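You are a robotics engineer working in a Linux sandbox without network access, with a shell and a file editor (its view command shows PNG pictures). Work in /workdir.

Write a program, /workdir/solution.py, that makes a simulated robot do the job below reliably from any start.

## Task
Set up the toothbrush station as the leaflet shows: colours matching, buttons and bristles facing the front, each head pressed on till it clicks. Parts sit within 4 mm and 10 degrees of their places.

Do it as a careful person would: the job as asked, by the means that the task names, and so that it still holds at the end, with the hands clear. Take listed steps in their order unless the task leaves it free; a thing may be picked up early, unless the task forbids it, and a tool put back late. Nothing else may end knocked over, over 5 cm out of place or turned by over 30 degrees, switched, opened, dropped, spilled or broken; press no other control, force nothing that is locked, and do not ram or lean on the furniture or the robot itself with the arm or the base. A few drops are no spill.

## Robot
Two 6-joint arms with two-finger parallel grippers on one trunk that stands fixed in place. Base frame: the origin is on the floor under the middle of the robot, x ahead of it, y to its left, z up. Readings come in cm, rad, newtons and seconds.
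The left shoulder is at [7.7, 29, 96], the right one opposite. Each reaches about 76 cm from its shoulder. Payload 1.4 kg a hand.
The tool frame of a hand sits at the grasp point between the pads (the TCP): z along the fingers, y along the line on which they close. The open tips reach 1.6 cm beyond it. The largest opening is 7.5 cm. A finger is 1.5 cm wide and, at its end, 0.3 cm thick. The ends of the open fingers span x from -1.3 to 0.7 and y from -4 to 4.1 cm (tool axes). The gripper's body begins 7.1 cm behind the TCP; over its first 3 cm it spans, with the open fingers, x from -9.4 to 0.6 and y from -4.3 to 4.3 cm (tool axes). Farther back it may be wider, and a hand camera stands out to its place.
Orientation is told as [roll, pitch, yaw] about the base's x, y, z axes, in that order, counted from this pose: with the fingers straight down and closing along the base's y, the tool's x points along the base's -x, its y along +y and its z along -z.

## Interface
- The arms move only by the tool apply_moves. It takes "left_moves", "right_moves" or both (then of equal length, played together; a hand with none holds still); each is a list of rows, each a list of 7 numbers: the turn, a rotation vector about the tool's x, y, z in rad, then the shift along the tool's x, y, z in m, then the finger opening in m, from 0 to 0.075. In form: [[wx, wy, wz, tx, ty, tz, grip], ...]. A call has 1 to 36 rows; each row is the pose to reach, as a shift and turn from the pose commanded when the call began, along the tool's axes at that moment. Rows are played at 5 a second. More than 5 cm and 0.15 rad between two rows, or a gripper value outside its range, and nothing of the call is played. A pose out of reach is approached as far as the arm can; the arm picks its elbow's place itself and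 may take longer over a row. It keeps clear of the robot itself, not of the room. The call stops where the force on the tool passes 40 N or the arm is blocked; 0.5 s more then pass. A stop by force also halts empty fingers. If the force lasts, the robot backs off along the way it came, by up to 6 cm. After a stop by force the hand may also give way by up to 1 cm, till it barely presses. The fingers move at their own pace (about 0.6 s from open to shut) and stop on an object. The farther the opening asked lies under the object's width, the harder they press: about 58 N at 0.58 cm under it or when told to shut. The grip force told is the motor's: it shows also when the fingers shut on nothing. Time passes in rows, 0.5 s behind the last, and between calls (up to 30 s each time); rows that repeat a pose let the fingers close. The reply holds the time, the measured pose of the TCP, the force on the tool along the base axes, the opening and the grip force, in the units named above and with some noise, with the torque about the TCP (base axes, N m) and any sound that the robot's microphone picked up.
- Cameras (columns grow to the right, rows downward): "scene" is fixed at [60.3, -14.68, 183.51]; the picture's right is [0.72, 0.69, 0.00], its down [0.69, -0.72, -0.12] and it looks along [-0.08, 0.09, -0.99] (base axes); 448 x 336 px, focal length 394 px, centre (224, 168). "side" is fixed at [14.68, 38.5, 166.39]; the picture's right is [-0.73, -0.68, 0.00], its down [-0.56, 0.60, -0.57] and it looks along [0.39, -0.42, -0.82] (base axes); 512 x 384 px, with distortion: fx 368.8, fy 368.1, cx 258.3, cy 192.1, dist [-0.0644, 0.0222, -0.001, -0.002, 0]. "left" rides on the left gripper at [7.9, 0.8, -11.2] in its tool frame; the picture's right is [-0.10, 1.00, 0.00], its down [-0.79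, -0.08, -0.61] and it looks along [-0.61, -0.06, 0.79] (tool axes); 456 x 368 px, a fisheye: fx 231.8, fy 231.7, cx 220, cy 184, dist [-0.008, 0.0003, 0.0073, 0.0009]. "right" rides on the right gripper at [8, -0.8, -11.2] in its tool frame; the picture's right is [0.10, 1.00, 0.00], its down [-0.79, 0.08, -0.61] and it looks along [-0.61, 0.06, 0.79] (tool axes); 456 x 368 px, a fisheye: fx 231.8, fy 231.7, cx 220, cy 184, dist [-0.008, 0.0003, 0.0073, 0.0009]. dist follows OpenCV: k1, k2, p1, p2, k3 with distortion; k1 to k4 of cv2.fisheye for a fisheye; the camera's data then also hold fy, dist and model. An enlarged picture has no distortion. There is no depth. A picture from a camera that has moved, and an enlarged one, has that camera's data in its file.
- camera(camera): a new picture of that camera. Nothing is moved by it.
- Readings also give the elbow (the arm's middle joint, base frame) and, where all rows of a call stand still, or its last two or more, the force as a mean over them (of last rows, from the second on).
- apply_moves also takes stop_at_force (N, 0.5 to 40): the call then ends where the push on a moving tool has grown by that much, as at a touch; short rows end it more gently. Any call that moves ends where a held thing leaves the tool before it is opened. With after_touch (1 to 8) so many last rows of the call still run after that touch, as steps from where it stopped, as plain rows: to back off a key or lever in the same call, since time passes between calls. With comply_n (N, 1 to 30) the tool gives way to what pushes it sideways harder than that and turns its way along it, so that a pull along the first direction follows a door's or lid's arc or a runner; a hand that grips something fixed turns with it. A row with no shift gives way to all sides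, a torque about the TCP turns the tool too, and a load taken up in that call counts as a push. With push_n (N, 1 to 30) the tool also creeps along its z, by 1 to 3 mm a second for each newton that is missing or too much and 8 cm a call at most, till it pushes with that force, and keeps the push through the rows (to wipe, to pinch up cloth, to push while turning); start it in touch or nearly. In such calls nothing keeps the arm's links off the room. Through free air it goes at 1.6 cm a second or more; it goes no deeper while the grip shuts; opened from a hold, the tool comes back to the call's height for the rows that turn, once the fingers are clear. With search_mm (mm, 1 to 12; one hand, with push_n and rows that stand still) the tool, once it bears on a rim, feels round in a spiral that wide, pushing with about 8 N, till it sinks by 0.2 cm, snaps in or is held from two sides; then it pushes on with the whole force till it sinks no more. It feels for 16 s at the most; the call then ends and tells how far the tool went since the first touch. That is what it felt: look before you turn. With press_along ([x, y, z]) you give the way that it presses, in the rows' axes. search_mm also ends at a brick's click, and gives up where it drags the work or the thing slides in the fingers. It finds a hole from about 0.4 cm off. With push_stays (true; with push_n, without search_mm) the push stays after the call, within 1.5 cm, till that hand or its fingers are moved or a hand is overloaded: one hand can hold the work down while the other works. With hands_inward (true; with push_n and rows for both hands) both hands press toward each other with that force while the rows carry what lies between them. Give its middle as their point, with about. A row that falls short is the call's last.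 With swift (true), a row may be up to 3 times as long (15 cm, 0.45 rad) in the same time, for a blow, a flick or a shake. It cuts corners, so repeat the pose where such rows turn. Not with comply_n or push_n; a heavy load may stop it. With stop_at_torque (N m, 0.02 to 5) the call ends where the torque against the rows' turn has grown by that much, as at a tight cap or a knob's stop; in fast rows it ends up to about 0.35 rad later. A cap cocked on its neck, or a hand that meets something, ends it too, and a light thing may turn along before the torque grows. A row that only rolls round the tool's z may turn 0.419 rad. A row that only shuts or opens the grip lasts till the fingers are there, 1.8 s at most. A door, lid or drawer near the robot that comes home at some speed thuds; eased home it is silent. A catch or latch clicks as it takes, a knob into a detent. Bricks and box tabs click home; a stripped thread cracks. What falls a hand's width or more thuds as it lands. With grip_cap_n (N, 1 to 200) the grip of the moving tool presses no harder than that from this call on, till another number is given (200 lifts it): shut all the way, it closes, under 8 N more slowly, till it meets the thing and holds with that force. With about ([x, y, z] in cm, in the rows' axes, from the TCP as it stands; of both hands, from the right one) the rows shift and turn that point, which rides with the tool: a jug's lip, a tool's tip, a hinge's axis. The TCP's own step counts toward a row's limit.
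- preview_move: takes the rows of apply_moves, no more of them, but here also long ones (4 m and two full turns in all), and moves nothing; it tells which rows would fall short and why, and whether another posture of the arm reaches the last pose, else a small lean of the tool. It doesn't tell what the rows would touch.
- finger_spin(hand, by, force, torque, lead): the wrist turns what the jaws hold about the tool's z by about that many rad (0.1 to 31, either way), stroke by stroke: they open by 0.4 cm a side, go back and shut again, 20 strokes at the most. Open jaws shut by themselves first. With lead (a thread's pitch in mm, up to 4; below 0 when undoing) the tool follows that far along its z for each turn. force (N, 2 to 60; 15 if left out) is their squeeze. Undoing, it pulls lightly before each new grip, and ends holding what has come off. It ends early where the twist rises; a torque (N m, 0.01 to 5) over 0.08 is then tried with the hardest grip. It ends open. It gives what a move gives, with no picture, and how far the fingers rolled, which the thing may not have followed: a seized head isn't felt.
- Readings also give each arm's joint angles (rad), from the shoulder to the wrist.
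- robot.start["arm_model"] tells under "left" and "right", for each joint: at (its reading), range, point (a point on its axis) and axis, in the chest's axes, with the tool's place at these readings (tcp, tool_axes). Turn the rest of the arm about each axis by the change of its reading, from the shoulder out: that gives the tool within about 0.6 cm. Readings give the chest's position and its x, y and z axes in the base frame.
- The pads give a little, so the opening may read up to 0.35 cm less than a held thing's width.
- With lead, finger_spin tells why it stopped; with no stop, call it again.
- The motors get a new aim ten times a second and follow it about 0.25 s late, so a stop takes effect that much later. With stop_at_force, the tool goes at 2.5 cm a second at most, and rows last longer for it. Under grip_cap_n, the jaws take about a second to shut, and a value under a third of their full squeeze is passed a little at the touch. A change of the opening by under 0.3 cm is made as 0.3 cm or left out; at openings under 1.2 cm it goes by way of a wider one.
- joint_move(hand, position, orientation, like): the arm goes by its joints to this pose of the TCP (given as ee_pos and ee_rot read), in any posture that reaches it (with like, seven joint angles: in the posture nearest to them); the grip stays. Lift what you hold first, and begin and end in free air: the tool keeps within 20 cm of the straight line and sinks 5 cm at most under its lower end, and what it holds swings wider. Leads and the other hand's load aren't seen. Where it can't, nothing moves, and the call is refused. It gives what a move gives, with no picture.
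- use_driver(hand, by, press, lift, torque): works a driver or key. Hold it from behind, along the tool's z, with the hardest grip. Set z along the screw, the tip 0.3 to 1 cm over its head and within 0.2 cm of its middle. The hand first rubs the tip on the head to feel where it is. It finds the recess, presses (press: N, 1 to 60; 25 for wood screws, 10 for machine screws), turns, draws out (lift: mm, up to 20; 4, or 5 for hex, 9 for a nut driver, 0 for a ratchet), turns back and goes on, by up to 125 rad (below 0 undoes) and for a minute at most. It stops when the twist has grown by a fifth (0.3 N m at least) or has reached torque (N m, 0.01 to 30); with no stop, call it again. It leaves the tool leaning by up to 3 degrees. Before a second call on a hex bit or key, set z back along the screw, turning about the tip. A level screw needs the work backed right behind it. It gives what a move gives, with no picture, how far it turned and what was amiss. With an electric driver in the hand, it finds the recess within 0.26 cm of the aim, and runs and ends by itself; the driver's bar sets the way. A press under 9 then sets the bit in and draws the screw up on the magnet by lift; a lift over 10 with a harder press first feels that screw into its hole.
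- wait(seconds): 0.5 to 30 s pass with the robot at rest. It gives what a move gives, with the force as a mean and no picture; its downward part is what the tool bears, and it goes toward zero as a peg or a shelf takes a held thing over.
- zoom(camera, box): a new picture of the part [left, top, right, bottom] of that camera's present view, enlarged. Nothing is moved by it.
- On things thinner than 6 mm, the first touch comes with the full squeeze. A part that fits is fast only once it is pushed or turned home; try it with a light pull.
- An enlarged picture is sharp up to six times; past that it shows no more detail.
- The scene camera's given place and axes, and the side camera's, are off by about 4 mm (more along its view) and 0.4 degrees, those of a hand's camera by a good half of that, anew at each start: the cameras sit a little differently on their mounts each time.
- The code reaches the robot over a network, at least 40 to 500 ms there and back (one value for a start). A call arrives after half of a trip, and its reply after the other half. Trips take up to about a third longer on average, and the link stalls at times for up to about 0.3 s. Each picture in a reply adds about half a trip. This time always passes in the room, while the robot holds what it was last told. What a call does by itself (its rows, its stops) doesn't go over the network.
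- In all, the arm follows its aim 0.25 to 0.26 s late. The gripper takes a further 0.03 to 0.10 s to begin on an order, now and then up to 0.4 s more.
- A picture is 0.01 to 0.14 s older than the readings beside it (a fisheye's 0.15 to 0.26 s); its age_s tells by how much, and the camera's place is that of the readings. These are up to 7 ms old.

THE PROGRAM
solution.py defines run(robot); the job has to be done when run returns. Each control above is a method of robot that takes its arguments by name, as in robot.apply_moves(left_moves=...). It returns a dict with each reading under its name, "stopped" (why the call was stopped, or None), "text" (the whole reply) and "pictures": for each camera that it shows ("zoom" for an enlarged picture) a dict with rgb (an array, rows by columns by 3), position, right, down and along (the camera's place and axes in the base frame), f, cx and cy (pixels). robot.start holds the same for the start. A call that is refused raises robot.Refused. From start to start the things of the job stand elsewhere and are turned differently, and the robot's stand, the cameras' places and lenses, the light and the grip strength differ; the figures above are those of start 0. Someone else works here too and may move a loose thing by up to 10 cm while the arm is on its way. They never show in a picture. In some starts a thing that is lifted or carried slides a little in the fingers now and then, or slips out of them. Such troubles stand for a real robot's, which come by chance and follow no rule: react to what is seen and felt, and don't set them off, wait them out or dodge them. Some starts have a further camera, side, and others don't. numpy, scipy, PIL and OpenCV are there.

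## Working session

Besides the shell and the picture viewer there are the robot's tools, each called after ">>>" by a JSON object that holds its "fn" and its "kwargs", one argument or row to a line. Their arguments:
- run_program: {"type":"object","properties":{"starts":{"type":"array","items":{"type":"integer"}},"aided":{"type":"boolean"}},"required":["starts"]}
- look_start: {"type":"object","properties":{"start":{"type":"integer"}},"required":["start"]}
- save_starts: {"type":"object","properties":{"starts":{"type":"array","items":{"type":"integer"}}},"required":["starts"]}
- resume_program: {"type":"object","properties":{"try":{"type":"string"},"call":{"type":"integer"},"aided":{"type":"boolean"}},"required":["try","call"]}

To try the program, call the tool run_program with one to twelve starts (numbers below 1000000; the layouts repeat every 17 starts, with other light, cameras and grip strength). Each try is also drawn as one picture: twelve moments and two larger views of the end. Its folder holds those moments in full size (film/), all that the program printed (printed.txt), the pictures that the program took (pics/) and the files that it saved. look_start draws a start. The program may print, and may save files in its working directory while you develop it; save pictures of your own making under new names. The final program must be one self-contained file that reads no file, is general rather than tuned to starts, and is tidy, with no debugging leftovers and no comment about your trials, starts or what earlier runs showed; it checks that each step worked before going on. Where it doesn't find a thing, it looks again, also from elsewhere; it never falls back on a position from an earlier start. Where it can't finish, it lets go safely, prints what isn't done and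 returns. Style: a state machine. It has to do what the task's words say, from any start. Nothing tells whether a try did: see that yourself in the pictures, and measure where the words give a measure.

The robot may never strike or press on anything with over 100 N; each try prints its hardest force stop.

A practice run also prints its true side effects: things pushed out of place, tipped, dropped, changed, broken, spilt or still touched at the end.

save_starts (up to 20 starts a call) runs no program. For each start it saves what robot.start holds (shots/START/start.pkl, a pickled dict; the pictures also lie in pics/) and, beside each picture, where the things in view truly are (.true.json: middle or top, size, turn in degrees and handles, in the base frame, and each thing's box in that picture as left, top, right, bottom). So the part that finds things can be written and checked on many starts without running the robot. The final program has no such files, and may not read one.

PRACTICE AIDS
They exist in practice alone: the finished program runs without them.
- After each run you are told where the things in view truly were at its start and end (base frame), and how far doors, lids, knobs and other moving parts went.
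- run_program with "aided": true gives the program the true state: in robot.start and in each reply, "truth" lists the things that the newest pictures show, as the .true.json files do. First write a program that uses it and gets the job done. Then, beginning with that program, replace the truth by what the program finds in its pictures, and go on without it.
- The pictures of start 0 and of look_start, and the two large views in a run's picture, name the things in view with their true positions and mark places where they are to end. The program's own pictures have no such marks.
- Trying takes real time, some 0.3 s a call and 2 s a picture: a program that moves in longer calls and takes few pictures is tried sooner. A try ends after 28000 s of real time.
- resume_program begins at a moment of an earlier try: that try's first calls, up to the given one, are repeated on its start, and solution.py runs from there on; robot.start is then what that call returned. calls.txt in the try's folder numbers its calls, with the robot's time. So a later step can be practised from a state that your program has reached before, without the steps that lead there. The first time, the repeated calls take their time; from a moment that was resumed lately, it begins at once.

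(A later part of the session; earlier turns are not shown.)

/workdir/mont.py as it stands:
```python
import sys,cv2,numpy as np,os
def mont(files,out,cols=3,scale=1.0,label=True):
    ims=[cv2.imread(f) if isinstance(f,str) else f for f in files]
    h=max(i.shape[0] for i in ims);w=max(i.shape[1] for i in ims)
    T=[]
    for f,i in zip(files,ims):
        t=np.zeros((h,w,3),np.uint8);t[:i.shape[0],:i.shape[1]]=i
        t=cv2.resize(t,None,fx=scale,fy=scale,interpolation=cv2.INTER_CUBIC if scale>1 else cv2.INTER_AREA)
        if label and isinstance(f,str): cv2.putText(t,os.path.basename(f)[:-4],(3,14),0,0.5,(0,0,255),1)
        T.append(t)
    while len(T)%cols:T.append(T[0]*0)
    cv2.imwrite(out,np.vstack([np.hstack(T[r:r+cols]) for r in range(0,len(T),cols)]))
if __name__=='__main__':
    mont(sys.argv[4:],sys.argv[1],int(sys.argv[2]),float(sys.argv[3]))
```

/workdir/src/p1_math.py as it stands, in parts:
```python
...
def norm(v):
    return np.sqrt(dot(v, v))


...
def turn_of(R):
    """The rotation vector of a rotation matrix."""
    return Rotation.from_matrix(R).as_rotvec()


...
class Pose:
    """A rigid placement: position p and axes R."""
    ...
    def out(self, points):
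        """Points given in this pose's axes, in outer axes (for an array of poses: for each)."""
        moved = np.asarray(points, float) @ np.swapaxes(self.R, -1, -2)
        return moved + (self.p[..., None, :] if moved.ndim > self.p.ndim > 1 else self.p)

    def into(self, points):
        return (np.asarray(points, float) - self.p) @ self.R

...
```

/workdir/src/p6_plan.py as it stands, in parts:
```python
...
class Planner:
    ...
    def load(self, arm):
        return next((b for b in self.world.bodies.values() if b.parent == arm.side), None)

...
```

```bash
cd /workdir && cat dev.py && cat pl1.py && cat replay.py && cat lg.sh && cat sm.py && python3 sm.py 23
```

```text
import pickle,time,traceback
np.set_printoptions(precision=2,suppress=True,linewidth=250)
LOG=open('log.txt','w'); STATE={'call':0,'pic':0,'truth':None,'t0':time.time(),'data':None,'M':{}}
def say(*a): print(*a,file=LOG,flush=True)
def short(n):
    w=n.split(); return w[0]+'-'+w[3][0] if len(w)>3 else w[0][0]+'H' if len(w)==2 else n
class Tap:
    def __init__(s,r): s.r=r; s.start=r.start; s.Refused=r.Refused
    def __getattr__(s,k):
        def f(**kw):
            r=getattr(s.r,k)(**kw); STATE['call']+=1; STATE['reply']=r
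            if 'truth' in r and r.get('pictures'): STATE['truth']=r['truth']
            if k=='zoom': STATE['data']=r['pictures']['zoom']
            if k in('apply_moves','wait'):
                h='left' if 'left_moves' in kw else 'right'; rows=kw.get(h+'_moves',[[0]*7])
                extra={a:b for a,b in r.items() if not a.startswith(('left_','right_','chest','stopped in')) and 'allow a turn' not in a and a not in('t','text','pictures','stopped','truth')}
                say('  #%d t%.0f %s n%d d%.2f g%.2f'%(STATE['call'],r['t'],h[0],len(rows),100*norm(np.array(rows[-1][3:6])),100*rows[-1][6]),{a:b for a,b in kw.items() if 'moves' not in a} or '',np.array(r[h+'_ee_pos']),'F',np.array(r[h+'_force']),'op',r[h+'_opening'],r[h+'_grasp_force'],('STOP '+r['stopped'][:75]) if r['stopped'] else '',extra or '',('TEXT '+r['text'][-200:].replace('\n',' | ')) if 'click' in r['text'] or 'thud' in r['text'] else '')
            return r
        return f
def snapshot(W):
    return dict(arms={h:(a.q.copy(),a.errors.copy(),a.opening) for h,a in W.arms.items()},cov=W.cov.astype(np.float32),slots=dict(W.slots),bodies=[(b.name,b.kind,b.colour,b.parent,b.local.p.copy(),b.local.R.copy(),b.sure) for b in W.bodies.values()])
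_mi=Match.__init__
def _m_init(s,middle=None,information=None,pull=None,edges=(),good=(),blended=(),whole=1,surprise=0.0,marking=0.0):
    _mi(s,middle,information,pull,edges,good,blended,whole,surprise,marking); s.marking=marking; k=np.logical_or(good,np.logical_not(blended))
    s.edges,s.good,s.surprise=(edges[k],good[k],surprise) if len(edges) else ((),(),0)
Match.__init__=_m_init
TN={'handle':'toothbrush handle','ring':'name ring','head':'brush head','timer':'sand timer','beaker':'rinsing beaker'}
def versus(W,n):
    T=STATE['truth']; b=W.bodies.get(n)
    if not T or b is None or b.kind not in TN: return ''
    T=T['things'] if isinstance(T,dict) else T
    for t in T:
        if t['name']=='toothbrush station': STATE['st']=np.array(t['centre'])+(0,0,1.5)
    c=[t for t in T if t['name']==TN[b.kind]]
    if 'st' not in STATE or not c: return ''
    m=W.pose('station').into(W.middle(n))+STATE['st']; t=min(c,key=lambda t:norm(np.array(t['centre'])-m)); P=W.pose('station').inverse()@W.pose(n)
    return 'T%s yaw %.0f/%.0f tilt %.0f/%.0f'%(np.round(10*(m-t['centre'])).astype(int),heading(P.R[:,0]),wrapped(t['yaw']+90),angle_between(P.axis,EZ),t['tilt'])
_wm=World.measure
def _measure(self,picture,arm,name,*a,**k):
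    e=self.eye(arm); m=_wm(self,picture,arm,name,*a,**k); name=='fingers' and say('fingers',arm.side,'%.2f/%.1f/%d'%(m.quality,m.surprise,len(m.edges)),(arm.eye_in_hand()@arm.mount.inverse()).p); e2=picture.eye; picture.eye=e
    if len(m.edges): m.px=picture.project(m.edges.place)
    picture.eye=e2; STATE['M'][name]=m; return m
World.measure=_measure
_look=Rig.look
def _l(self,arm,points):
    p=_look(self,arm,points); STATE['pic']+=1; p.number=STATE['pic']
    d={k:v for k,v in STATE['data'].items() if k!='rgb'}
    pickle.dump((arm.side,STATE['call'],d,snapshot(self.world),STATE['truth']),open('s%03d.pkl'%p.number,'wb')); cv2.imwrite('s%03d.png'%p.number,STATE['data']['rgb'][:,:,::-1])
    return p
Rig.look=_l
_rm=Rig.measure
def _m(self,arm,p,names,*a,**k):
    W=self.world; before=arm.hand(); mid={n:W.middle(n)-W.pose('station').p for n in names if n in W.bodies and 'station' in W.bodies}
    STATE['M']=M={}; out=_rm(self,arm,p,names,*a,**k); d=before.to(arm.hand())
    say('v%03d #%d'%(p.number,STATE['call']),arm.side[0],'f%d'%p.f,'hand %.2f %.2f'%(norm(d[:3]),np.degrees(norm(d[3:]))),' '.join('%s%s:%.2f/%.0f/%d'%('*'*(n in names),short(n),m.quality,m.surprise,len(m.edges)) for n,m in M.items() if len(m.edges) or n in names),' '.join('%s d%s %s'%(short(n),np.round(10*(W.middle(n)-W.pose('station').p-c),1),versus(W,n)) for n,c in mid.items() if n in W.bodies and n not in('station','board')))
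    im=cv2.resize(np.uint8(np.clip(p.rgb[:,:,::-1]*255,0,255)),None,fx=1.5,fy=1.5,interpolation=cv2.INTER_CUBIC)
    for m in M.values():
        for u,g in zip(getattr(m,'px',()),m.good):
            cv2.circle(im,tuple(np.round(((u+.5)*1.5-.5)*16).astype(int)),16,((0,255,0) if m.ok else (255,255,0)) if g else (0,0,255),-1,cv2.LINE_AA,4)
    cv2.imwrite('v%03d.jpg'%p.number,im); return out
Rig.measure=_m
_send=Rig.send; FORCES=[]
def _s(self,arm,rows,**how):
    cmd=arm.solve(arm.chain(arm.told)[0]@rows[-1]); _send(self,arm,rows,**how); r=STATE['reply']; h=arm.side
    FORCES.append((STATE['call'],h,cmd,arm.q.copy(),r[h+'_force'],r.get(h+'_mean force'),r[h+'_torque'],r['stopped'])); return r
Rig.send=_s
def _wrap(name):
    f=getattr(Task,name)
    def g(self):
        say('== %s'%name.upper(),'#%d'%STATE['call'],short(self.job.name) if self.job and name not in('choose','plan','finish') else '','cpu%.0f real%.0f'%(time.process_time(),time.time()-STATE['t0'])) if name!='choose' else 0
        try: r=f(self)
        except Setback as e: say('!!!! SETBACK',e); raise
        W=self.world; j=self.job
        if name=='plan' and r is State.FETCH:
            G=self.grasp; say('   plan',short(j.name),self.arm.side,'h%.1f p%.0f y%.0f'%(G.p[2],np.degrees(np.arctan2(norm(G.axis[:2]),-G.axis[2])),heading(G.R[:,1])-90),self.stopover and (self.stopover.p,self.stopover.axis))
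        if name in('survey','search'):
            for b in W.parts():
                if name=='survey' or b is j.part: say('   ',short(b.name),b.sure,W.middle(b.name),W.pose(b.name).axis,W.pose(b.name).R[:,0])
        if name=='survey':
            for n in('table','station','board','leaflet'):
                if n in W.bodies: say('   ',n,W.pose(n).p,heading(W.pose(n).R[:,1])-90)
        if name in('align','insert','press','release') and j.name in W.bodies: say('   misfit',np.array(self.misfit(j)),10*self.offset(j.part,self.goal(j)),'doubt %.2f'%(10*W.doubt(j.name,j.base,W.pose(j.name).p)),self.sounds,j.part.sure)
        if name=='fetch': say('   held',(j.part.local.inverse()).p,'planned',self.grasp.p,np.degrees(self.grasp.to(j.part.local.inverse())[3:]))
        if name=='review':
            say('   ',short(j.name),self.done(j),j.name in W.bodies and (np.array(self.misfit(j)),self.yaws(j)))
        return r
    setattr(Task,name,g)
for _st in State:
    if _st is not State.END: _wrap(_st.name.lower())
_nudge=Worker.nudge
def _n(self,arm,hand,**how):
    r=_nudge(self,arm,hand,**how); b=self.planner.load(arm)
    if b: say('      off',10*(self.world.pose(b.name).p-(hand@b.local).p),'rot',np.degrees(hand.to(arm.hand())[3:]))
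    return r
Worker.nudge=_n
_run=run
def run(robot):
    pickle.dump(dict(robot.start),open('start.pkl','wb'))
    try: _run(Tap(robot))
    except Exception: say(traceback.format_exc()); raise
    finally: pickle.dump(FORCES,open('forces.pkl','wb')); say('real',time.time()-STATE['t0'],'cpu',time.process_time())
from seq import *
def state(run,n):
    T,arm,p=task_of(run,n); W=T.world; T.planner.widen(W.pose('station').out([(0,-50,0),(0,50,0)]))
    T.steps=leaflet_steps(W.bodies['station'].colour); T.jobs=sum(T.steps,[])
    for j in T.jobs:
        if j.name in W.bodies: j.part=W.bodies[j.name]
    x,y=np.meshgrid(np.arange(-15,12,1.5),np.arange(-49,51,1.5)); on=(abs(x)<10)&(abs(y)<39)
    T.spots=np.dstack([x,y,np.where(on,0,-1.2)]).reshape(-1,3)
    return T
if __name__=='__main__':
    n=max(int(x) for x in re.findall(r'^v(\d+)',open('runs/022_start2/log.txt').read().split('== PLAN #476')[0],re.M))
    T=state('22:2',n); W=T.world; P=T.planner
    j=T.steps[2][0]; arm,g,st=P.transfer(j.part,T.goal(j),j.turn_cost,T.free_spots(),j.clear+HOVER)
    other=P.other(arm); other.q=P.parking(other)
    q=arm.joints_for(W.pose(j.name)@g@Pose(-BACK_OFF*EZ)); print(arm.side,arm.q,q,P.room(arm,np.array([arm.q,q]),3.6,passing=True),P.room(arm,np.array([arm.q,q]),3.6))
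    h,J=arm.frames(q[None]); L,r=arm.link_balls(J); print(L[0,6:10],ROBOT_BODY[1].distance(L[0])-r)
    print(P.route(arm,q,3.6))
    th,tr=other.balls(); b=arm.gripper_balls(3.6); c=np.vstack([L[0],h.out(b[:,:3])[0]]); print((norm(c[:,None]-th)-np.r_[r,b[:,3]][:,None]-tr).min(), other.hand().p)
from lib import *
SHAPES=dict(PART_SHAPES,station=station_shape,board=lambda c:board_shape(),table=lambda c:[],leaflet=lambda c:leaflet_shape())
STARTS={}
def folder(run):
    a=str(run).split(':'); return glob.glob('/workdir/runs/%03d_start%s'%(int(a[0]),a[1] if len(a)>1 else '*'))[0]
def load(run,n):
    d=folder(run)
    if d not in STARTS: STARTS[d]=pickle.load(open(d+'/start.pkl','rb'))
    side,call,data,snap,truth=pickle.load(open(d+'/s%03d.pkl'%n,'rb'))
    data['rgb']=cv2.imread(d+'/s%03d.png'%n)[:,:,::-1].copy()
    arms={h:Arm(STARTS[d],h) for h in('left','right')}; W=World(arms)
    for h,(q,e,o) in snap['arms'].items(): arms[h].q,arms[h].errors,arms[h].opening=q,e,o; arms[h].grip=o
    c=snap['cov'].astype(float); W.cov=(c+c.T)/2; W.slots=snap['slots']
    for name,kind,colour,parent,p,R,sure in snap['bodies']:
        b=Body(name,kind,SHAPES[kind](colour),colour); b.parent,b.local=parent,Pose(p,R); b.sure=sure; W.bodies[name]=b
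    return W,arms[side],data,truth
class Fake:
    class Refused(Exception): pass
    def __init__(s,start): s.start=start
def task_of(run,n):
    W,arm,data,_=load(run,n); d=folder(run)
    T=Task(Fake(STARTS[d])); T.world=W; T.arms=W.arms; T.planner=Planner(W)
    p=Picture(data,arm.gains); p.eye=W.eye(arm); return T,arm,p
#!/bin/bash
# lg.sh folder : short log
grep -v "^  #\|^      off" $1/log.txt | sed -E 's/ [a-zA-Z-]+:[0-9.]+\/[0-9]+\/[0-9]+//g' | cut -c1-${2:-190}
# sm.py run : one-line summaries of all starts of a run
import sys,glob,re
for d in sorted(glob.glob('/workdir/runs/%03d_start*'%int(sys.argv[1])),key=lambda d:int(d.split('start')[1])):
    L=open(d+'/log.txt').read(); n=int(d.split('start')[1]); out=[]
    for l in L.split('\n'):
        if l.startswith('   plan'): w=l.split(); out.append('%s/%s%s'%(w[1],w[2][0],'' if w[6]=='None' else '*'))
        elif 'SETBACK' in l: out.append('!['+('drop' if 'left the tool' in l else l[13:60])+']')
        elif 'Error' in l: out.append(l)
    print(n,'(L%d)'%(n%17),' '.join(out),'| searches',L.count('== SEARCH'),'aligns',L.count('== ALIGN'),'|',L.strip().split('\n')[-1][:40])
15 (L15) yH/l* yH/l pH/l* pH/l tH/l* tH/l ring-t/l ring-y/r ring-p/r head-t/l head-p/r head-p/r head-y/r timer/r beaker/r | searches 15 aligns 11 | real 1091.8941204547882 cpu 187.08012656
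16 (L16) tH/l pH/l yH/l ![there is no clear path for the left arm] yH/l ring-t/l ring-y/r ring-p/r head-t/l head-y/r head-p/r ![there is no clear path for the right arm] head-p/r timer/r beaker/r | searches 12 aligns 12 | real 1137.8213880062103 cpu 185.45829472
19 (L2) pH/l pH/l yH/l tH/l* tH/l ring-t/l ring-y/l ring-p/l head-t/l head-p/l head-y/r ![there is no clear path for the right arm] head-y/l timer/r* ![the timer is not where it was] timer/r* timer/r beaker/r | searches 18 aligns 11 | real 1128.6026480197906 cpu 203.83689547
21 (L4) yH/l* ![drop] yH/l pH/l* pH/l tH/l* ![drop] tH/l* tH/l ring-t/l ring-y/r ring-p/r head-t/r head-p/r head-y/r timer/r* timer/r beaker/r | searches 18 aligns 12 | real 1136.453174829483 cpu 206.283656546
22 (L5) tH/l ![drop] tH/l tH/l pH/l yH/l ring-t/l ring-y/l ring-p/l head-t/l head-p/l head-y/r ![there is no clear path for the right arm] head-y/r timer/l beaker/r | searches 14 aligns 11 | real 1137.0504455566406 cpu 189.39265304
25 (L8) yH/l* yH/l pH/l* pH/r tH/l* tH/l ring-t/r ring-y/r ring-p/r head-t/r head-p/r head-y/r timer/r beaker/r | searches 14 aligns 12 | real 1033.8992984294891 cpu 190.08349447
28 (L11) yH/l* ![drop] yH/l* yH/l ![the yellow handle is not where it was] pH/l* pH/l ![the right arm did not get where it was sent] tH/l* tH/l yH/l* ![there is no clear path for the left arm] yH/l* ![drop] yH/l* yH/l ![drop] ![a move was out of the right arm's reach] | searches 33 aligns 2 | real 958.7039928436279 cpu 250.576097222
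30 (L13) tH/l tH/r pH/l yH/l ring-t/l ring-y/l ring-p/l head-t/l ![drop] head-p/l head-y/l timer/r* beaker/r* ![there is no clear path for the right arm] | searches 22 aligns 8 | real 912.4421360492706 cpu 207.746048477
```

```bash
cd /workdir && ./lg.sh runs/023_start30 170 | tail -80
```

```text
v120 #496 l f816 hand 0.10 0.14 *yH:0.00/0/0 *head-y:0.95/2/177 head-y d[-0.2  0.2  0.5] T[ 1 -2  0] yaw -4/-3 tilt 0/0 yH d[-0.1 -0.1  0. ] T[ 0 -1  1] yaw -2/0 tilt 0/0
v121 #497 r f1308 hand 0.04 0.02 *yH:0.00/0/0 *head-y:0.97/2/147 head-y d[ 0.7 -0.1  0. ] T[ 2 -2  0] yaw -4/-3 tilt 0/0 yH d[ 0.5 -0.1  0. ] T[ 0 -1  1] yaw -2/0 tilt 0/
   misfit [0.01 0.05 0.27] [ 0.06 -0.02  0.53] doubt 0.25 snap True
== REVIEW #497 yH cpu146 real730
v122 #501 l f417 hand 0.09 0.12 *yH:0.76/1/134 yH d[ 0.8  0.9 -0.4] T[1 0 0] yaw 1/0 tilt 0/0
    yH True (array([ 0.18, -0.02,  0.26]), array([ 0.63, -1.39]))
== PLAN #501  cpu147 real735
== SEARCH #501 head-t cpu149 real737
v123 #505 r f704 hand 0.09 0.05 *head-t:0.99/1/119 head-t d[-0. -0.  0.] T[-1 -3  0] yaw -111/105 tilt 91/91
    head-t True [ 45.95 -12.08  75.91] [ 0.93 -0.36 -0.02] [-0.36 -0.93 -0.  ]
== PLAN #505  cpu152 real744
== PLAN #505  cpu153 real746
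   plan timer right h6.2 p35 y-260 (array([28.74,  1.5 , 73.94]), array([0., 0., 1.]))
== FETCH #505 timer cpu160 real753
v124 #508 r f704 hand 0.14 0.19 *timer:0.88/3/78 timer d[ 0.1 -0.   0.1] T[0 0 0] yaw -167/44 tilt 1/0
v125 #512 r f554 hand 0.09 0.13 *timer:0.87/2/76 timer d[0. 0. 0.] T[0 0 0] yaw -167/44 tilt 1/0
v126 #518 r f613 hand 0.03 0.06 *timer:0.87/2/55 timer d[-0.1  0.5 -0.3] T[ 1 -1  0] yaw -168/45 tilt 2/1
   held [ 0.03 -0.09  6.41] planned [ 0.02 -0.11  6.16] [ 0.84 -0.05  0.75]
== STAGE #518 timer cpu161 real764
v127 #521 r f367 hand 0.18 0.24 *timer:0.72/0/32 timer d[ 1.  -1.7  0.4] T[0 0 0] yaw -25/-173 tilt 0/1
== SEARCH #532 timer cpu162 real776
v128 #536 l f580 hand 0.13 0.40 *timer:0.77/1/57 timer d[-1.3 -0.6  0.3] T[-1 -1  0] yaw -25/-173 tilt 1/0
    timer True [28.77  1.78 78.28] [ 0.   -0.01  1.  ] [ 0.91 -0.42 -0.01]
== PLAN #536  cpu162 real779
== SEARCH #536 head-t cpu164 real781
v129 #539 l f214 hand 0.12 0.32 *station:1.00/1/31 
v130 #540 l f405 hand 0.03 0.03 *station:1.00/0/44 
v131 #543 l f213 hand 0.08 0.03 *station:1.00/1/38 
v132 #544 l f392 hand 0.02 0.06 *station:1.00/2/28 
v133 #548 r f212 hand 0.22 0.14 *station:1.00/1/30 
v134 #549 r f410 hand 0.01 0.01 *station:1.00/1/34 
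v135 #552 r f212 hand 0.11 0.15 *station:1.00/2/85 
v136 #553 r f379 hand 0.02 0.03 *station:1.00/2/33 
    head-t False [ 44.27 -10.91  76.23] [ 0.84 -0.55  0.  ] [-0.1  -0.16  0.98]
== SEARCH #553 head-t cpu169 real799
v137 #556 r f691 hand 0.04 0.08 *head-t:0.94/4/103 head-t d[ 18.1 -10.3  -5.2] T[ 1 -1 -2] yaw -111/105 tilt 92/91
    head-t True [ 46.02 -11.91  75.7 ] [ 0.94 -0.35 -0.04] [-0.35 -0.94 -0.01]
== PLAN #556  cpu172 real804
== SEARCH #556 head-t cpu173 real806
v138 #559 r f693 hand 0.22 0.15 *head-t:0.96/4/122 head-t d[-1.1 -1.2  1.8] T[ 0 -3  0] yaw -111/105 tilt 91/91
    head-t True [ 45.92 -12.02  75.88] [ 0.93 -0.36 -0.02] [-0.36 -0.93 -0.03]
== PLAN #559  cpu176 real812
== PLAN #559  cpu178 real814
   plan beaker right h5.8 p15 y-60 (array([28.64, 12.02, 73.94]), array([0., 0., 1.]))
== FETCH #559 beaker cpu183 real823
v139 #562 r f644 hand 0.14 0.07 *beaker:0.85/2/287 beaker d[ 0.  0. -0.] T[ 0 -1  0] yaw 98/54 tilt 0/0
v140 #566 r f514 hand 0.06 0.09 *beaker:0.84/1/293 beaker d[0. 0. 0.] T[ 0 -1  0] yaw 98/54 tilt 0/0
v141 #573 r f554 hand 0.01 0.02 *beaker:0.77/1/228 beaker d[0.2 0.1 0.4] T[ 0 -1  0] yaw 96/55 tilt 0/0
   held [ 0.09 -0.14  5.85] planned [0.  0.  5.8] [ 0.08 -0.11  1.06]
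== STAGE #573 beaker cpu184 real835
!!!! SETBACK there is no clear path for the right arm
== RECOVER #573 beaker cpu184 real835
== STAGE #576 beaker cpu184 real837
v142 #579 r f338 hand 0.07 0.08 *beaker:0.91/2/143 beaker d[-1.3  0.2  1.2] T[0 0 0] yaw 72/30 tilt 0/0
== SEARCH #591 beaker cpu185 real850
v143 #594 r f485 hand 0.05 0.10 *beaker:0.90/0/183 beaker d[-1.2  0.6  1.6] T[-1  0  1] yaw 72/30 tilt 0/0
    beaker True [ 37.78 -20.85  79.68] [0.01 0.   1.  ] [ 0.31  0.95 -0.  ]
== PLAN #594  cpu186 real853
== SEARCH #594 head-t cpu187 real856
v144 #598 l f212 hand 0.14 0.09 *station:1.00/1/31 
v145 #599 l f407 hand 0.02 0.06 *station:1.00/1/44 
v146 #602 l f212 hand 0.05 0.17 *station:0.98/1/44 
v147 #603 l f398 hand 0.01 0.03 *station:1.00/1/17 
v148 #607 r f212 hand 0.16 0.25 *station:1.00/1/31 
v149 #608 r f407 hand 0.01 0.02 *station:1.00/1/39 
v150 #611 r f214 hand 0.05 0.04 *station:1.00/1/36 
v151 #612 r f407 hand 0.00 0.07 *station:1.00/1/38 
    head-t False [ 43.94 -11.07  76.85] [ 0.79 -0.49 -0.36] [-0.61 -0.6  -0.52]
== SEARCH #612 head-t cpu192 real877
v152 #615 r f666 hand 0.12 0.05 *head-t:0.94/5/82 head-t d[ 18.7  -9.8 -12.6] T[-1 -3 -3] yaw -112/105 tilt 96/91
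v153 #618 r f919 hand 0.12 0.11 *head-t:0.97/4/119 head-t d[1.  0.8 2.8] T[ 0 -2  0] yaw -111/105 tilt 91/91
    head-t True [ 45.85 -11.95  75.85] [ 0.94 -0.35 -0.03] [-0.35 -0.94  0.08]
== PLAN #618  cpu197 real893
== SEARCH #618 head-t cpu198 real895
v154 #621 r f705 hand 0.00 0.00 *head-t:0.98/1/112 head-t d[-1.4 -0.6  0.1] T[-2 -3  0] yaw -111/105 tilt 90/91
    head-t True [ 45.71 -12.02  75.86] [ 0.94 -0.35  0.01] [-0.35 -0.94 -0.03]
== PLAN #621  cpu201 real902
== PLAN #621  cpu203 real904
== FINISH #621  cpu208 real909
real 912.4421360492706 cpu 207.746048477
```

View /workdir/runs/023_start30/v154.jpg

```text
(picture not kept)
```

```bash
cd /workdir && cat seq.py | head -20; cat lib.py; ls runs/023_start30 | grep -v "^[sv][0-9]"; ls runs/023_start30/film
```

```text
from replay import *
import sys,re
def short(n):
    w=n.split(); return w[0]+'-'+w[3][0] if len(w)>3 else w[0][0]+'H' if len(w)==2 else n
def seq(run,first_part,last,verbose=False):
    d=glob.glob('/workdir/runs/%03d_*'%run)[0]; load(run,1); T=Task(Fake(STARTS[d])); W=T.world
    stars={int(l[1:4]):re.findall(r'\*([\w-]+):',l) for l in open(d+'/log.txt') if re.match(r'v\d\d\d',l)}
    for n in range(1,last+1):
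        V,a,data,_=load(run,n); arm=T.arms[a.side]
        for h,x in V.arms.items():
            W.arm_moved(T.arms[h],x.q-T.arms[h].q); T.arms[h].q,T.arms[h].opening=x.q,x.opening
        p=Picture(data,arm.gains); p.eye=W.eye(arm)
        if n<first_part: T.sight_station(arm,p); continue
        if n==first_part:
            for b in V.parts():
                W.put(b,'table',W.pose('table').inverse()@W.pose('station')@V.pose('station').inverse()@V.pose(b.name),V.cov[V.slots[b.name],V.slots[b.name]])
        names=[b.name for b in W.parts() if short(b.name) in stars[n]]
        M=T.measure(arm,p,names)
        for k,m in zip(names,M):
            W.bodies[k].sure|=m.clear
import glob,pickle
for f in sorted(glob.glob('/workdir/src/p*.py')): exec(compile(open(f).read(),f,'exec'),globals())
np.set_printoptions(precision=2,suppress=True,linewidth=200)
from mont import mont
_mi=Match.__init__
def _m_init(s,middle=None,information=None,pull=None,edges=(),good=(),blended=(),whole=1,surprise=0.0,marking=0.0):
    _mi(s,middle,information,pull,edges,good,blended,whole,surprise,marking); s.marking=marking; k=np.logical_or(good,np.logical_not(blended))
    s.edges,s.good,s.surprise=(edges[k],good[k],surprise) if len(edges) else ((),(),0)
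Match.__init__=_m_init
def overlay(pic,matches,k=1.5):
    im=cv2.resize(np.uint8(np.clip(pic.rgb[:,:,::-1]*255,0,255)),None,fx=k,fy=k,interpolation=cv2.INTER_CUBIC)
    for m in matches:
        if len(m.edges)==0: continue
        for u,g in zip(m.px if hasattr(m,'px') else pic.project(m.edges.place),m.good):
            cv2.circle(im,tuple(np.round(((u+.5)*k-.5)*16).astype(int)),14,((0,255,0) if m.ok else (255,255,0)) if g else (0,0,255),-1,cv2.LINE_AA,4)
    return im
calls.txt
film
film.png
forces.pkl
log.txt
pics
printed.txt
solution.py
start.pkl
00_0s.png
01_34s.png
02_58s.png
03_132s.png
04_187s.png
05_263s.png
06_326s.png
07_452s.png
08_620s.png
09_804s.png
10_899s.png
11_1014s.png
```

```bash
cd /workdir && for d in runs/0{19,20,21,22,23}_*; do grep -B1 -A0 "SETBACK.*left the tool" $d/log.txt | grep "^  #" | sed "s|^|$d|" | cut -c1-260; done; ls -d runs/0{19,20,21,22,23}_* | wc -l
```

```text
runs/020_start1  #211 t444 l n29 d35.02 g0.00  [52.89 31.45 87.24] F [-0.9  1.   0.4] op 0.04 0.0 STOP stopped in row 7 (left hand): the held thing left the tool; the commanded p  
runs/020_start1  #258 t538 l n19 d4.47 g0.00  [54.55 33.96 80.61] F [-0.8  0.3 -0.9] op 0.0 0.1 STOP stopped in row 19 (left hand): the held thing left the tool; the commanded   
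runs/020_start1  #294 t607 l n20 d22.99 g0.00  [42.71 33.47 97.34] F [2.7 0.4 0. ] op 0.18 0.0 STOP stopped in row 9 (left hand): the held thing left the tool; the commanded p {'heard': 'thud'} TEXT 1, 0.01, 96.0] | chest axes: [[1.0, 0.0, 0.0], [0.0, 1.0, -0.
runs/021_start11  #516 t945 l n4 d0.00 g0.00  [ 45.89 -12.49  82.24] F [-0.4  0.1  0.5] op 0.0 41.8 STOP stopped in row 1 (left hand): the held thing left the tool; the commanded p  
runs/021_start11  #702 t1260 l n24 d23.19 g0.00  [43.84 24.4  84.09] F [ 1.3  0.1 -0.5] op 0.0 41.2 STOP stopped in row 11 (left hand): the held thing left the tool; the commanded   
runs/021_start12  #208 t526 l n29 d34.71 g0.00  [51.06  3.25 93.32] F [ 0.3  0.2 -0.3] op 0.0 45.7 STOP stopped in row 24 (left hand): the held thing left the tool; the commanded  {'heard': 'thud'} TEXT : [-0.0, -0.0, 96.0] | chest axes: [[1.0, 0.0, 0.0], [0.0
runs/021_start4  #290 t613 l n27 d22.11 g0.00  [38.45 21.87 83.42] F [ 0.3  1.1 -0.7] op 0.0 2.0 STOP stopped in row 9 (left hand): the held thing left the tool; the commanded p  
runs/021_start4  #338 t730 l n23 d24.85 g0.00  [42.46 20.27 81.82] F [-1.3  0.1  0.4] op 0.0 0.9 STOP stopped in row 11 (left hand): the held thing left the tool; the commanded   
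runs/021_start7  #397 t927 r n21 d38.98 g0.00  [ 46.59 -20.83  87.2 ] F [-0.8 -0.6  0.4] op 0.0 37.1 STOP stopped in row 6 (right hand): the held thing left the tool; the commanded   
runs/023_start21  #105 t235 l n15 d13.73 g0.00  [45.3  29.03 81.88] F [ 1.6 -0.2 -0.2] op 0.0 1.1 STOP stopped in row 6 (left hand): the held thing left the tool; the commanded p  
runs/023_start21  #272 t526 l n7 d3.43 g0.00  [50.01 26.44 80.55] F [ 0.5 -0.6 -2.1] op 0.8 0.1 STOP stopped in row 7 (left hand): the held thing left the tool; the commanded p  
runs/023_start22  #105 t236 l n24 d19.33 g0.00  [38.49 34.44 85.08] F [ 1.1 -0.8 -0.8] op 0.0 3.6 STOP stopped in row 5 (left hand): the held thing left the tool; the commanded p {'heard': 'thud'} TEXT  [0.01, -0.01, 95.98] | chest axes: [[1.0, 0.0, 0.0], [0.0
runs/023_start28  #104 t206 l n7 d3.57 g0.00  [50.67 48.31 81.43] F [-1.5 -0.1  0.3] op 0.0 3.5 STOP stopped in row 7 (left hand): the held thing left the tool; the commanded p  
runs/023_start28  #394 t664 l n7 d3.84 g0.00  [59.17 38.51 81.25] F [ 2.2  0.9 -0.7] op 0.0 6.0 STOP stopped in row 6 (left hand): the held thing left the tool; the commanded p  
runs/023_start28  #466 t798 l n31 d15.90 g0.00  [43.11  8.78 85.34] F [ 1.9 -1.2 -1. ] op 0.0 0.1 STOP stopped in row 15 (left hand): the held thing left the tool; the commanded   
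runs/023_start30  #378 t597 l n21 d38.81 g0.00  [42.92 -5.69 86.76] F [ 1.  -0.7 -0.2] op 0.0 38.0 STOP stopped in row 6 (left hand): the held thing left the tool; the commanded p  
27
```

```bash
cd /workdir && ./lg.sh runs/023_start28 170 | grep -v "^v" | head -190
```

```text
== SURVEY #0  cpu1 real0
fingers left 1.00/0.7/102 [0.01 0.11 0.13]
fingers right 0.99/0.7/102 [-0.02 -0.03  0.13]
    beaker False [ 49.64 -16.32  80.47] [ 0. -0.  1.] [0.93 0.37 0.  ]
    tH False [51.71 41.24 77.18] [ 1. -0.  0.] [0.   0.99 0.14]
    pH False [49.5  35.31 76.96] [-1. -0.  0.] [-0.    0.46  0.89]
    yH False [49.6  47.57 76.79] [-1.    0.02  0.  ] [0.02 0.96 0.27]
    timer False [38.03 -8.39 75.14] [-1.   -0.01 -0.  ] [ 0.   -0.18  0.98]
    ring-t False [46.07 -4.42 76.54] [ 0. -0.  1.] [-0.96  0.28 -0.  ]
    ring-p False [58.   -4.45 76.42] [ 0. -0.  1.] [ 0.32  0.95 -0.  ]
    ring-y False [52.17 -4.52 76.46] [ 0. -0.  1.] [-0.61 -0.79  0.  ]
    head-t False [ 46.13 -10.97  78.62] [ 0. -0.  1.] [ 1.   -0.02  0.  ]
    head-p False [ 58.06 -11.01  78.36] [ 0. -0.  1.] [-0.99 -0.12 -0.  ]
    head-y False [ 52.09 -10.86  78.37] [ 0. -0.  1.] [-1.   -0.09 -0.  ]
    table [ 0.    0.   73.72] -3.291191197263288e-05
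    station [51.05 14.03 77.92] 0.04487047296176172
    board [52.05 13.98 74.9 ] 0.04447827354138667
    leaflet [70.04 25.99 73.7 ] -13.955520571672793
== SEARCH #51 tH cpu38 real154
    tH True [51.85 41.42 76.81] [ 1. -0. -0.] [-0.   -0.06 -1.  ]
== SEARCH #54 pH cpu41 real170
    pH True [51.11 35.29 76.86] [1.   0.   0.01] [ 0.01 -0.06 -1.  ]
== SEARCH #57 yH cpu44 real181
    yH True [50.74 47.74 76.86] [1. 0. 0.] [ 0.   -0.06 -1.  ]
== SEARCH #60 ring-t cpu47 real191
    ring-t True [45.62 -4.38 76.37] [-0.02  0.01  1.  ] [-0.96  0.28 -0.02]
== SEARCH #64 ring-p cpu47 real197
    ring-p True [57.75 -4.4  76.39] [-0.01  0.    1.  ] [0.32 0.95 0.  ]
== SEARCH #67 ring-y cpu48 real202
    ring-y True [51.82 -4.4  76.41] [-0.02  0.    1.  ] [-0.61 -0.79 -0.01]
== SEARCH #70 head-t cpu49 real205
    head-t True [ 45.96 -10.95  78.74] [ 0.02 -0.    1.  ] [ 1.    0.08 -0.01]
== SEARCH #73 head-p cpu53 real218
    head-p True [ 57.98 -10.85  78.79] [0.01 0.   1.  ] [ 0.98  0.18 -0.01]
== SEARCH #79 head-y cpu57 real238
    head-y True [ 51.96 -10.88  78.84] [ 0.01 -0.01  1.  ] [ 0.99 -0.15 -0.01]
== SEARCH #85 timer cpu64 real265
    timer True [37.76 -8.46 74.77] [-1.   -0.01 -0.02] [-0.02 -0.19  0.98]
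== SEARCH #88 beaker cpu64 real269
    beaker True [ 50.51 -16.55  79.49] [-0.  0.  1.] [0.93 0.38 0.  ]
== PLAN #91  cpu65 real275
   plan yH left h5.3 p95 y0 (array([34.05, 13.93, 75.09]), array([0.38, 0.93, 0.  ]))
== FETCH #91 yH cpu73 real299
!!!! SETBACK stopped in row 7 (left hand): the held thing left the tool; the commanded pose is now the measured one
== RECOVER #104 yH cpu74 real312
== SEARCH #108 yH cpu74 real314
    yH False [48.58 47.86 76.53] [-1.    0.01  0.  ] [0.   0.28 0.96]
== SEARCH #126 yH cpu80 real339
    yH True [50.67 47.79 76.83] [1.   0.01 0.  ] [-0.    0.29 -0.96]
== PLAN #129  cpu83 real345
   plan yH left h6.3 p100 y-20 (array([28.39, 55.12, 75.09]), array([0.99, 0.11, 0.  ]))
== FETCH #129 yH cpu88 real355
   held [-0.67  0.24  6.29] planned [-0.84  0.31  6.34] [-0.11 -0.36  0.07]
== STAGE #142 yH cpu90 real369
== SEARCH #157 yH cpu91 real379
    yH True [36.54 56.11 75.09] [ 0.99  0.11 -0.  ] [-0.02  0.19 -0.98]
== PLAN #160  cpu94 real389
   plan yH left h5.8 p70 y-10 None
== FETCH #160 yH cpu95 real392
!!!! SETBACK the yellow handle is not where it was
== RECOVER #163 yH cpu96 real396
== SEARCH #165 yH cpu96 real397
    yH False [43.74 58.82 75.31] [-0.89 -0.46  0.  ] [ 0.38 -0.74  0.56]
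== SEARCH #186 yH cpu105 real425
    yH True [45.64 59.64 75.14] [0.89 0.46 0.  ] [ 0.15 -0.28 -0.95]
== PLAN #189  cpu107 real433
   plan pH left h5.4 p90 y0 (array([34.01, 47.23, 75.08]), array([ 0.31, -0.95,  0.  ]))
== FETCH #189 pH cpu111 real438
   held [-0.64  0.    5.33] planned [-0.8  0.   5.4] [-0.02  0.1   0.08]
== STAGE #200 pH cpu112 real451
== SEARCH #213 pH cpu113 real462
    pH True [36.79 39.5  75.12] [ 0.31 -0.95 -0.  ] [-0.17 -0.06 -0.98]
== PLAN #216  cpu115 real466
   plan pH left h7.1 p60 y10 None
== FETCH #216 pH cpu117 real468
   held [-1.1  -0.18  7.01] planned [-1.02 -0.18  7.1 ] [-0.02 -0.07 -1.39]
== CARRY #230 pH cpu118 real478
!!!! SETBACK the right arm did not get where it was sent
== RECOVER #234 pH cpu119 real488
== CARRY #238 pH cpu119 real492
== ALIGN #240 pH cpu119 real495
   misfit [0.11 3.2  0.17] [ 0.81 -0.76 31.97] doubt 0.31  True
== INSERT #247 pH cpu121 real502
   misfit [ 0.11 -0.04  0.25] [ 0.5  -0.96 -0.36] doubt 0.72  True
== RELEASE #260 pH cpu121 real512
   misfit [0.09 0.04 0.04] [0.79 0.47 0.36] doubt 0.43  True
== PLAN #266  cpu122 real517
   plan tH left h5.3 p95 y0 (array([35.34, 26.49, 75.22]), array([ 0.19, -0.98,  0.  ]))
== FETCH #266 tH cpu125 real522
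   held [-0.86 -0.    5.46] planned [-0.85  0.    5.33] [-0.01 -0.22  0.29]
== STAGE #281 tH cpu126 real535
== SEARCH #295 tH cpu127 real547
    tH True [36.69 18.49 75.27] [ 0.19 -0.98  0.  ] [ 0.19  0.04 -0.98]
== PLAN #298  cpu129 real551
   plan tH left h7.1 p60 y-10 None
== FETCH #298 tH cpu130 real552
   held [-1.03  0.17  7.03] planned [-1.02  0.18  7.1 ] [0.01 0.13 0.6 ]
== CARRY #311 tH cpu131 real562
== ALIGN #313 tH cpu133 real571
   misfit [0.5  2.99 1.32] [-4.95  0.43 29.94] doubt 0.42  True
== INSERT #316 tH cpu134 real574
   misfit [ 0.17 -0.05  0.46] [ 1.44  0.89 -0.54] doubt 0.81  True
== RELEASE #339 tH cpu134 real589
   misfit [0.12 0.03 0.08] [1.14 0.46 0.33] doubt 0.43  True
== PLAN #345  cpu135 real594
   plan yH left h4.7 p130 y20 (array([ 31.01, -21.8 ,  75.32]), array([ 0.82, -0.58,  0.  ]))
== FETCH #345 yH cpu137 real597
   held [-0.74 -0.27  4.54] planned [-0.82 -0.3   4.67] [-0.07  0.13  0.1 ]
== STAGE #360 yH cpu138 real610
!!!! SETBACK there is no clear path for the left arm
== RECOVER #360 yH cpu138 real610
== CARRY #363 yH cpu138 real612
== STAGE #363 yH cpu138 real612
== SEARCH #379 yH cpu139 real627
    yH True [57.29 41.43 76.48] [ 0.06  1.   -0.  ] [ 0.54 -0.03 -0.84]
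== PLAN #382  cpu143 real636
   plan yH left h5.2 p100 y30 (array([58.12, 30.44, 76.43]), array([-0.25,  0.97,  0.  ]))
== FETCH #382 yH cpu145 real640
!!!! SETBACK stopped in row 6 (left hand): the held thing left the tool; the commanded pose is now the measured one
== RECOVER #394 yH cpu146 real650
== SEARCH #398 yH cpu146 real652
    yH False [58.27 41.3  76.1 ] [0.07 1.   0.  ] [-0.81  0.06 -0.59]
== SEARCH #416 yH cpu151 real671
    yH True [58.24 41.48 76.46] [ 0.07  1.   -0.  ] [-0.24  0.01 -0.97]
== PLAN #419  cpu155 real679
   plan yH left h6.3 p105 y-20 (array([38.52, 16.03, 75.3 ]), array([-0.17, -0.98,  0.  ]))
== FETCH #419 yH cpu156 real681
   held [-0.85 -0.02  6.31] planned [-0.87  0.32  6.25] [ 0.02 -0.09 21.4 ]
== STAGE #433 yH cpu157 real694
== SEARCH #448 yH cpu165 real721
    yH True [37.67  7.83 75.34] [-0.18 -0.98  0.  ] [-0.19  0.03 -0.98]
== PLAN #451  cpu168 real726
   plan yH left h6.9 p70 y10 None
== FETCH #451 yH cpu169 real727
   held [-0.89 -0.16  7.06] planned [-1.   -0.18  6.87] [ 0.31 -1.3  -0.43]
== CARRY #465 yH cpu170 real737
!!!! SETBACK stopped in row 15 (left hand): the held thing left the tool; the commanded pose is now the measured one
== RECOVER #466 yH cpu172 real742
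== SEARCH #470 yH cpu172 real744
    yH False [51.05 14.23 84.41] [-0.  0.  1.] [1.   0.02 0.  ]
== SEARCH #470 yH cpu172 real744
    yH False [48.65 16.05 80.24] [ 0.68 -0.55 -0.49] [-0.6  -0.79  0.05]
== SEARCH #494 yH cpu182 real774
    yH False [53.47 15.58 76.52] [ 0.74  0.33 -0.58] [0.6  0.07 0.8 ]
== SEARCH #497 yH cpu187 real784
    yH False [47.44 17.52 82.56] [-0.59  0.49  0.64] [ 0.46 -0.45  0.77]
== SEARCH #542 yH cpu206 real841
    yH False [51.08 14.21 84.45] [-0.  0.  1.] [1.   0.02 0.  ]
== SEARCH #545 yH cpu209 real848
    yH False [48.9  13.03 80.18] [ 0.71  0.45 -0.54] [-0.68  0.65 -0.34]
== SEARCH #569 yH cpu219 real875
    yH False [44.92 11.23 79.18] [-0.9  -0.44  0.  ] [ 0.14 -0.29  0.95]
== SEARCH #572 yH cpu225 real884
    yH False [48.36 19.18 83.27] [-0.35  0.63  0.69] [0.9  0.42 0.08]
== SEARCH #617 yH cpu243 real938
    yH False [51.08 14.21 84.45] [-0.  0.  1.] [1.   0.02 0.  ]
== SEARCH #620 yH cpu246 real944
!!!! SETBACK a move was out of the right arm's reach
== RECOVER #630 yH cpu250 real957
== SEARCH #632 yH cpu251 real958
== FINISH #632  cpu251 real958
real 958.7039928436279 cpu 250.576097222
```

```bash
cd /workdir; cat > slides.py <<'EOF'
from lib import *
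import sys
for d in sorted(glob.glob('/workdir/runs/0[12][0-9]_*')):
    if int(d.split('/')[-1][:3])<19: continue
    prev={}
    for f in sorted(glob.glob(d+'/s[0-9]*.pkl')):
        side,call,data,snap,truth=pickle.load(open(f,'rb'))
        now={}
        for name,kind,colour,parent,p,R,sure in snap['bodies']:
            if parent in('left','right'):
                P=Pose(p,R); now[name]=P
                if name in prev:
                    A=prev[name]
                    # point of the part that was at the TCP line
                    pt=A.into(np.zeros(3)); pt[:2]=0
                    dd=P.out(pt)-A.out(pt); w=np.degrees(turn_of(P.R@A.R.T))
                    if norm(dd)>0.25 or abs(w[1])>4: print(d.split('/')[-1],f[-7:-4],name[:22],'depth %.2f'%A.out(pt)[2],'d',10*dd,'w',w)
        prev=now
EOF
python3 slides.py
```

```text
019_start9 068 ring for the teal hand depth 0.28 d [-0.55  1.47  2.47] w [ 3.65  1.56 -4.06]
020_start1 076 pink handle depth 0.33 d [-2.3   0.07 -2.16] w [-0.19  0.75 -0.06]
020_start6 068 ring for the yellow ha depth 0.56 d [ 6.41  0.39 -4.51] w [  5.63 -29.94   2.92]
020_start6 078 ring for the pink hand depth 0.25 d [-3.33  0.03 -1.91] w [ 0.29 -0.72 -0.25]
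020_start8 145 beaker depth -0.04 d [-4.51  0.03 -2.16] w [ 0.61 -0.99  0.26]
021_start1 067 yellow handle depth 1.07 d [2.48 0.03 2.07] w [ 0.02  0.18 -0.03]
021_start1 113 head for the teal hand depth 0.12 d [-2.49  0.01 -1.81] w [-2.08  0.31 -2.37]
021_start1 133 timer depth 0.13 d [-1.78  0.07 -2.19] w [-5.29 -1.61 -3.54]
021_start12 051 pink handle depth 0.90 d [1.69 0.08 1.89] w [ 0.06  0.19 -0.06]
021_start12 090 yellow handle depth 0.05 d [19.68  0.15 16.62] w [ 0.35 -0.54  1.91]
021_start12 161 yellow handle depth 0.01 d [ 2.51 -0.07  4.08] w [-0.11  3.71 -0.05]
021_start12 164 yellow handle depth 0.35 d [-1.71  0.33 -2.71] w [ 1.77 -2.49 -1.87]
021_start12 169 yellow handle depth -0.04 d [ 3.   -0.3   5.06] w [0.69 4.89 0.49]
021_start12 193 beaker depth 0.33 d [-1.42  0.01 -2.59] w [1.32 0.21 1.02]
021_start7 047 teal handle depth 1.02 d [ 2.52 -0.22  3.6 ] w [ 0.11  3.13 -0.43]
022_start10 061 pink handle depth 1.00 d [ 2.32 -0.02  1.89] w [ 0.04 -0.63  0.08]
022_start10 094 ring for the yellow ha depth 0.17 d [-2.08 -0.13  1.86] w [-0.29  8.81  1.31]
022_start13 069 pink handle depth 0.91 d [-2.4   0.07 -1.02] w [ 0.48 -0.21  0.32]
022_start13 088 ring for the teal hand depth 0.13 d [-2.47  0.24 -1.72] w [ 1.02 -0.21  0.33]
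022_start2 096 ring for the pink hand depth 0.21 d [-5.61  0.06 -3.  ] w [-0.3  -0.13  0.18]
022_start5 098 ring for the pink hand depth 0.29 d [-2.35  0.06 -1.03] w [ 0.08  0.82 -0.25]
023_start16 049 pink handle depth 0.39 d [-2.8  -0.   -2.75] w [0.45 0.53 0.15]
023_start16 058 yellow handle depth 0.26 d [-2.28 -0.02 -1.58] w [ 0.26 -0.13 -0.02]
023_start21 053 yellow handle depth 0.29 d [3.48 0.05 0.18] w [ 0.7  -0.3  -0.03]
023_start21 104 ring for the teal hand depth 0.61 d [-3.45  0.14  4.29] w [-0.04  2.56  0.21]
023_start21 106 ring for the teal hand depth 1.20 d [ 2.37  0.37 -4.22] w [-0.02  0.72 -0.04]
023_start21 122 ring for the pink hand depth 0.34 d [-2.36 -0.06 -1.42] w [ 0.18 -0.58 -0.05]
023_start25 065 teal handle depth 1.09 d [-2.19 -0.02 -1.95] w [ 0.53 -0.23 -0.01]
023_start30 077 ring for the yellow ha depth 0.11 d [-4.31  0.01 -2.66] w [ 0.07  0.39 -0.06]
```

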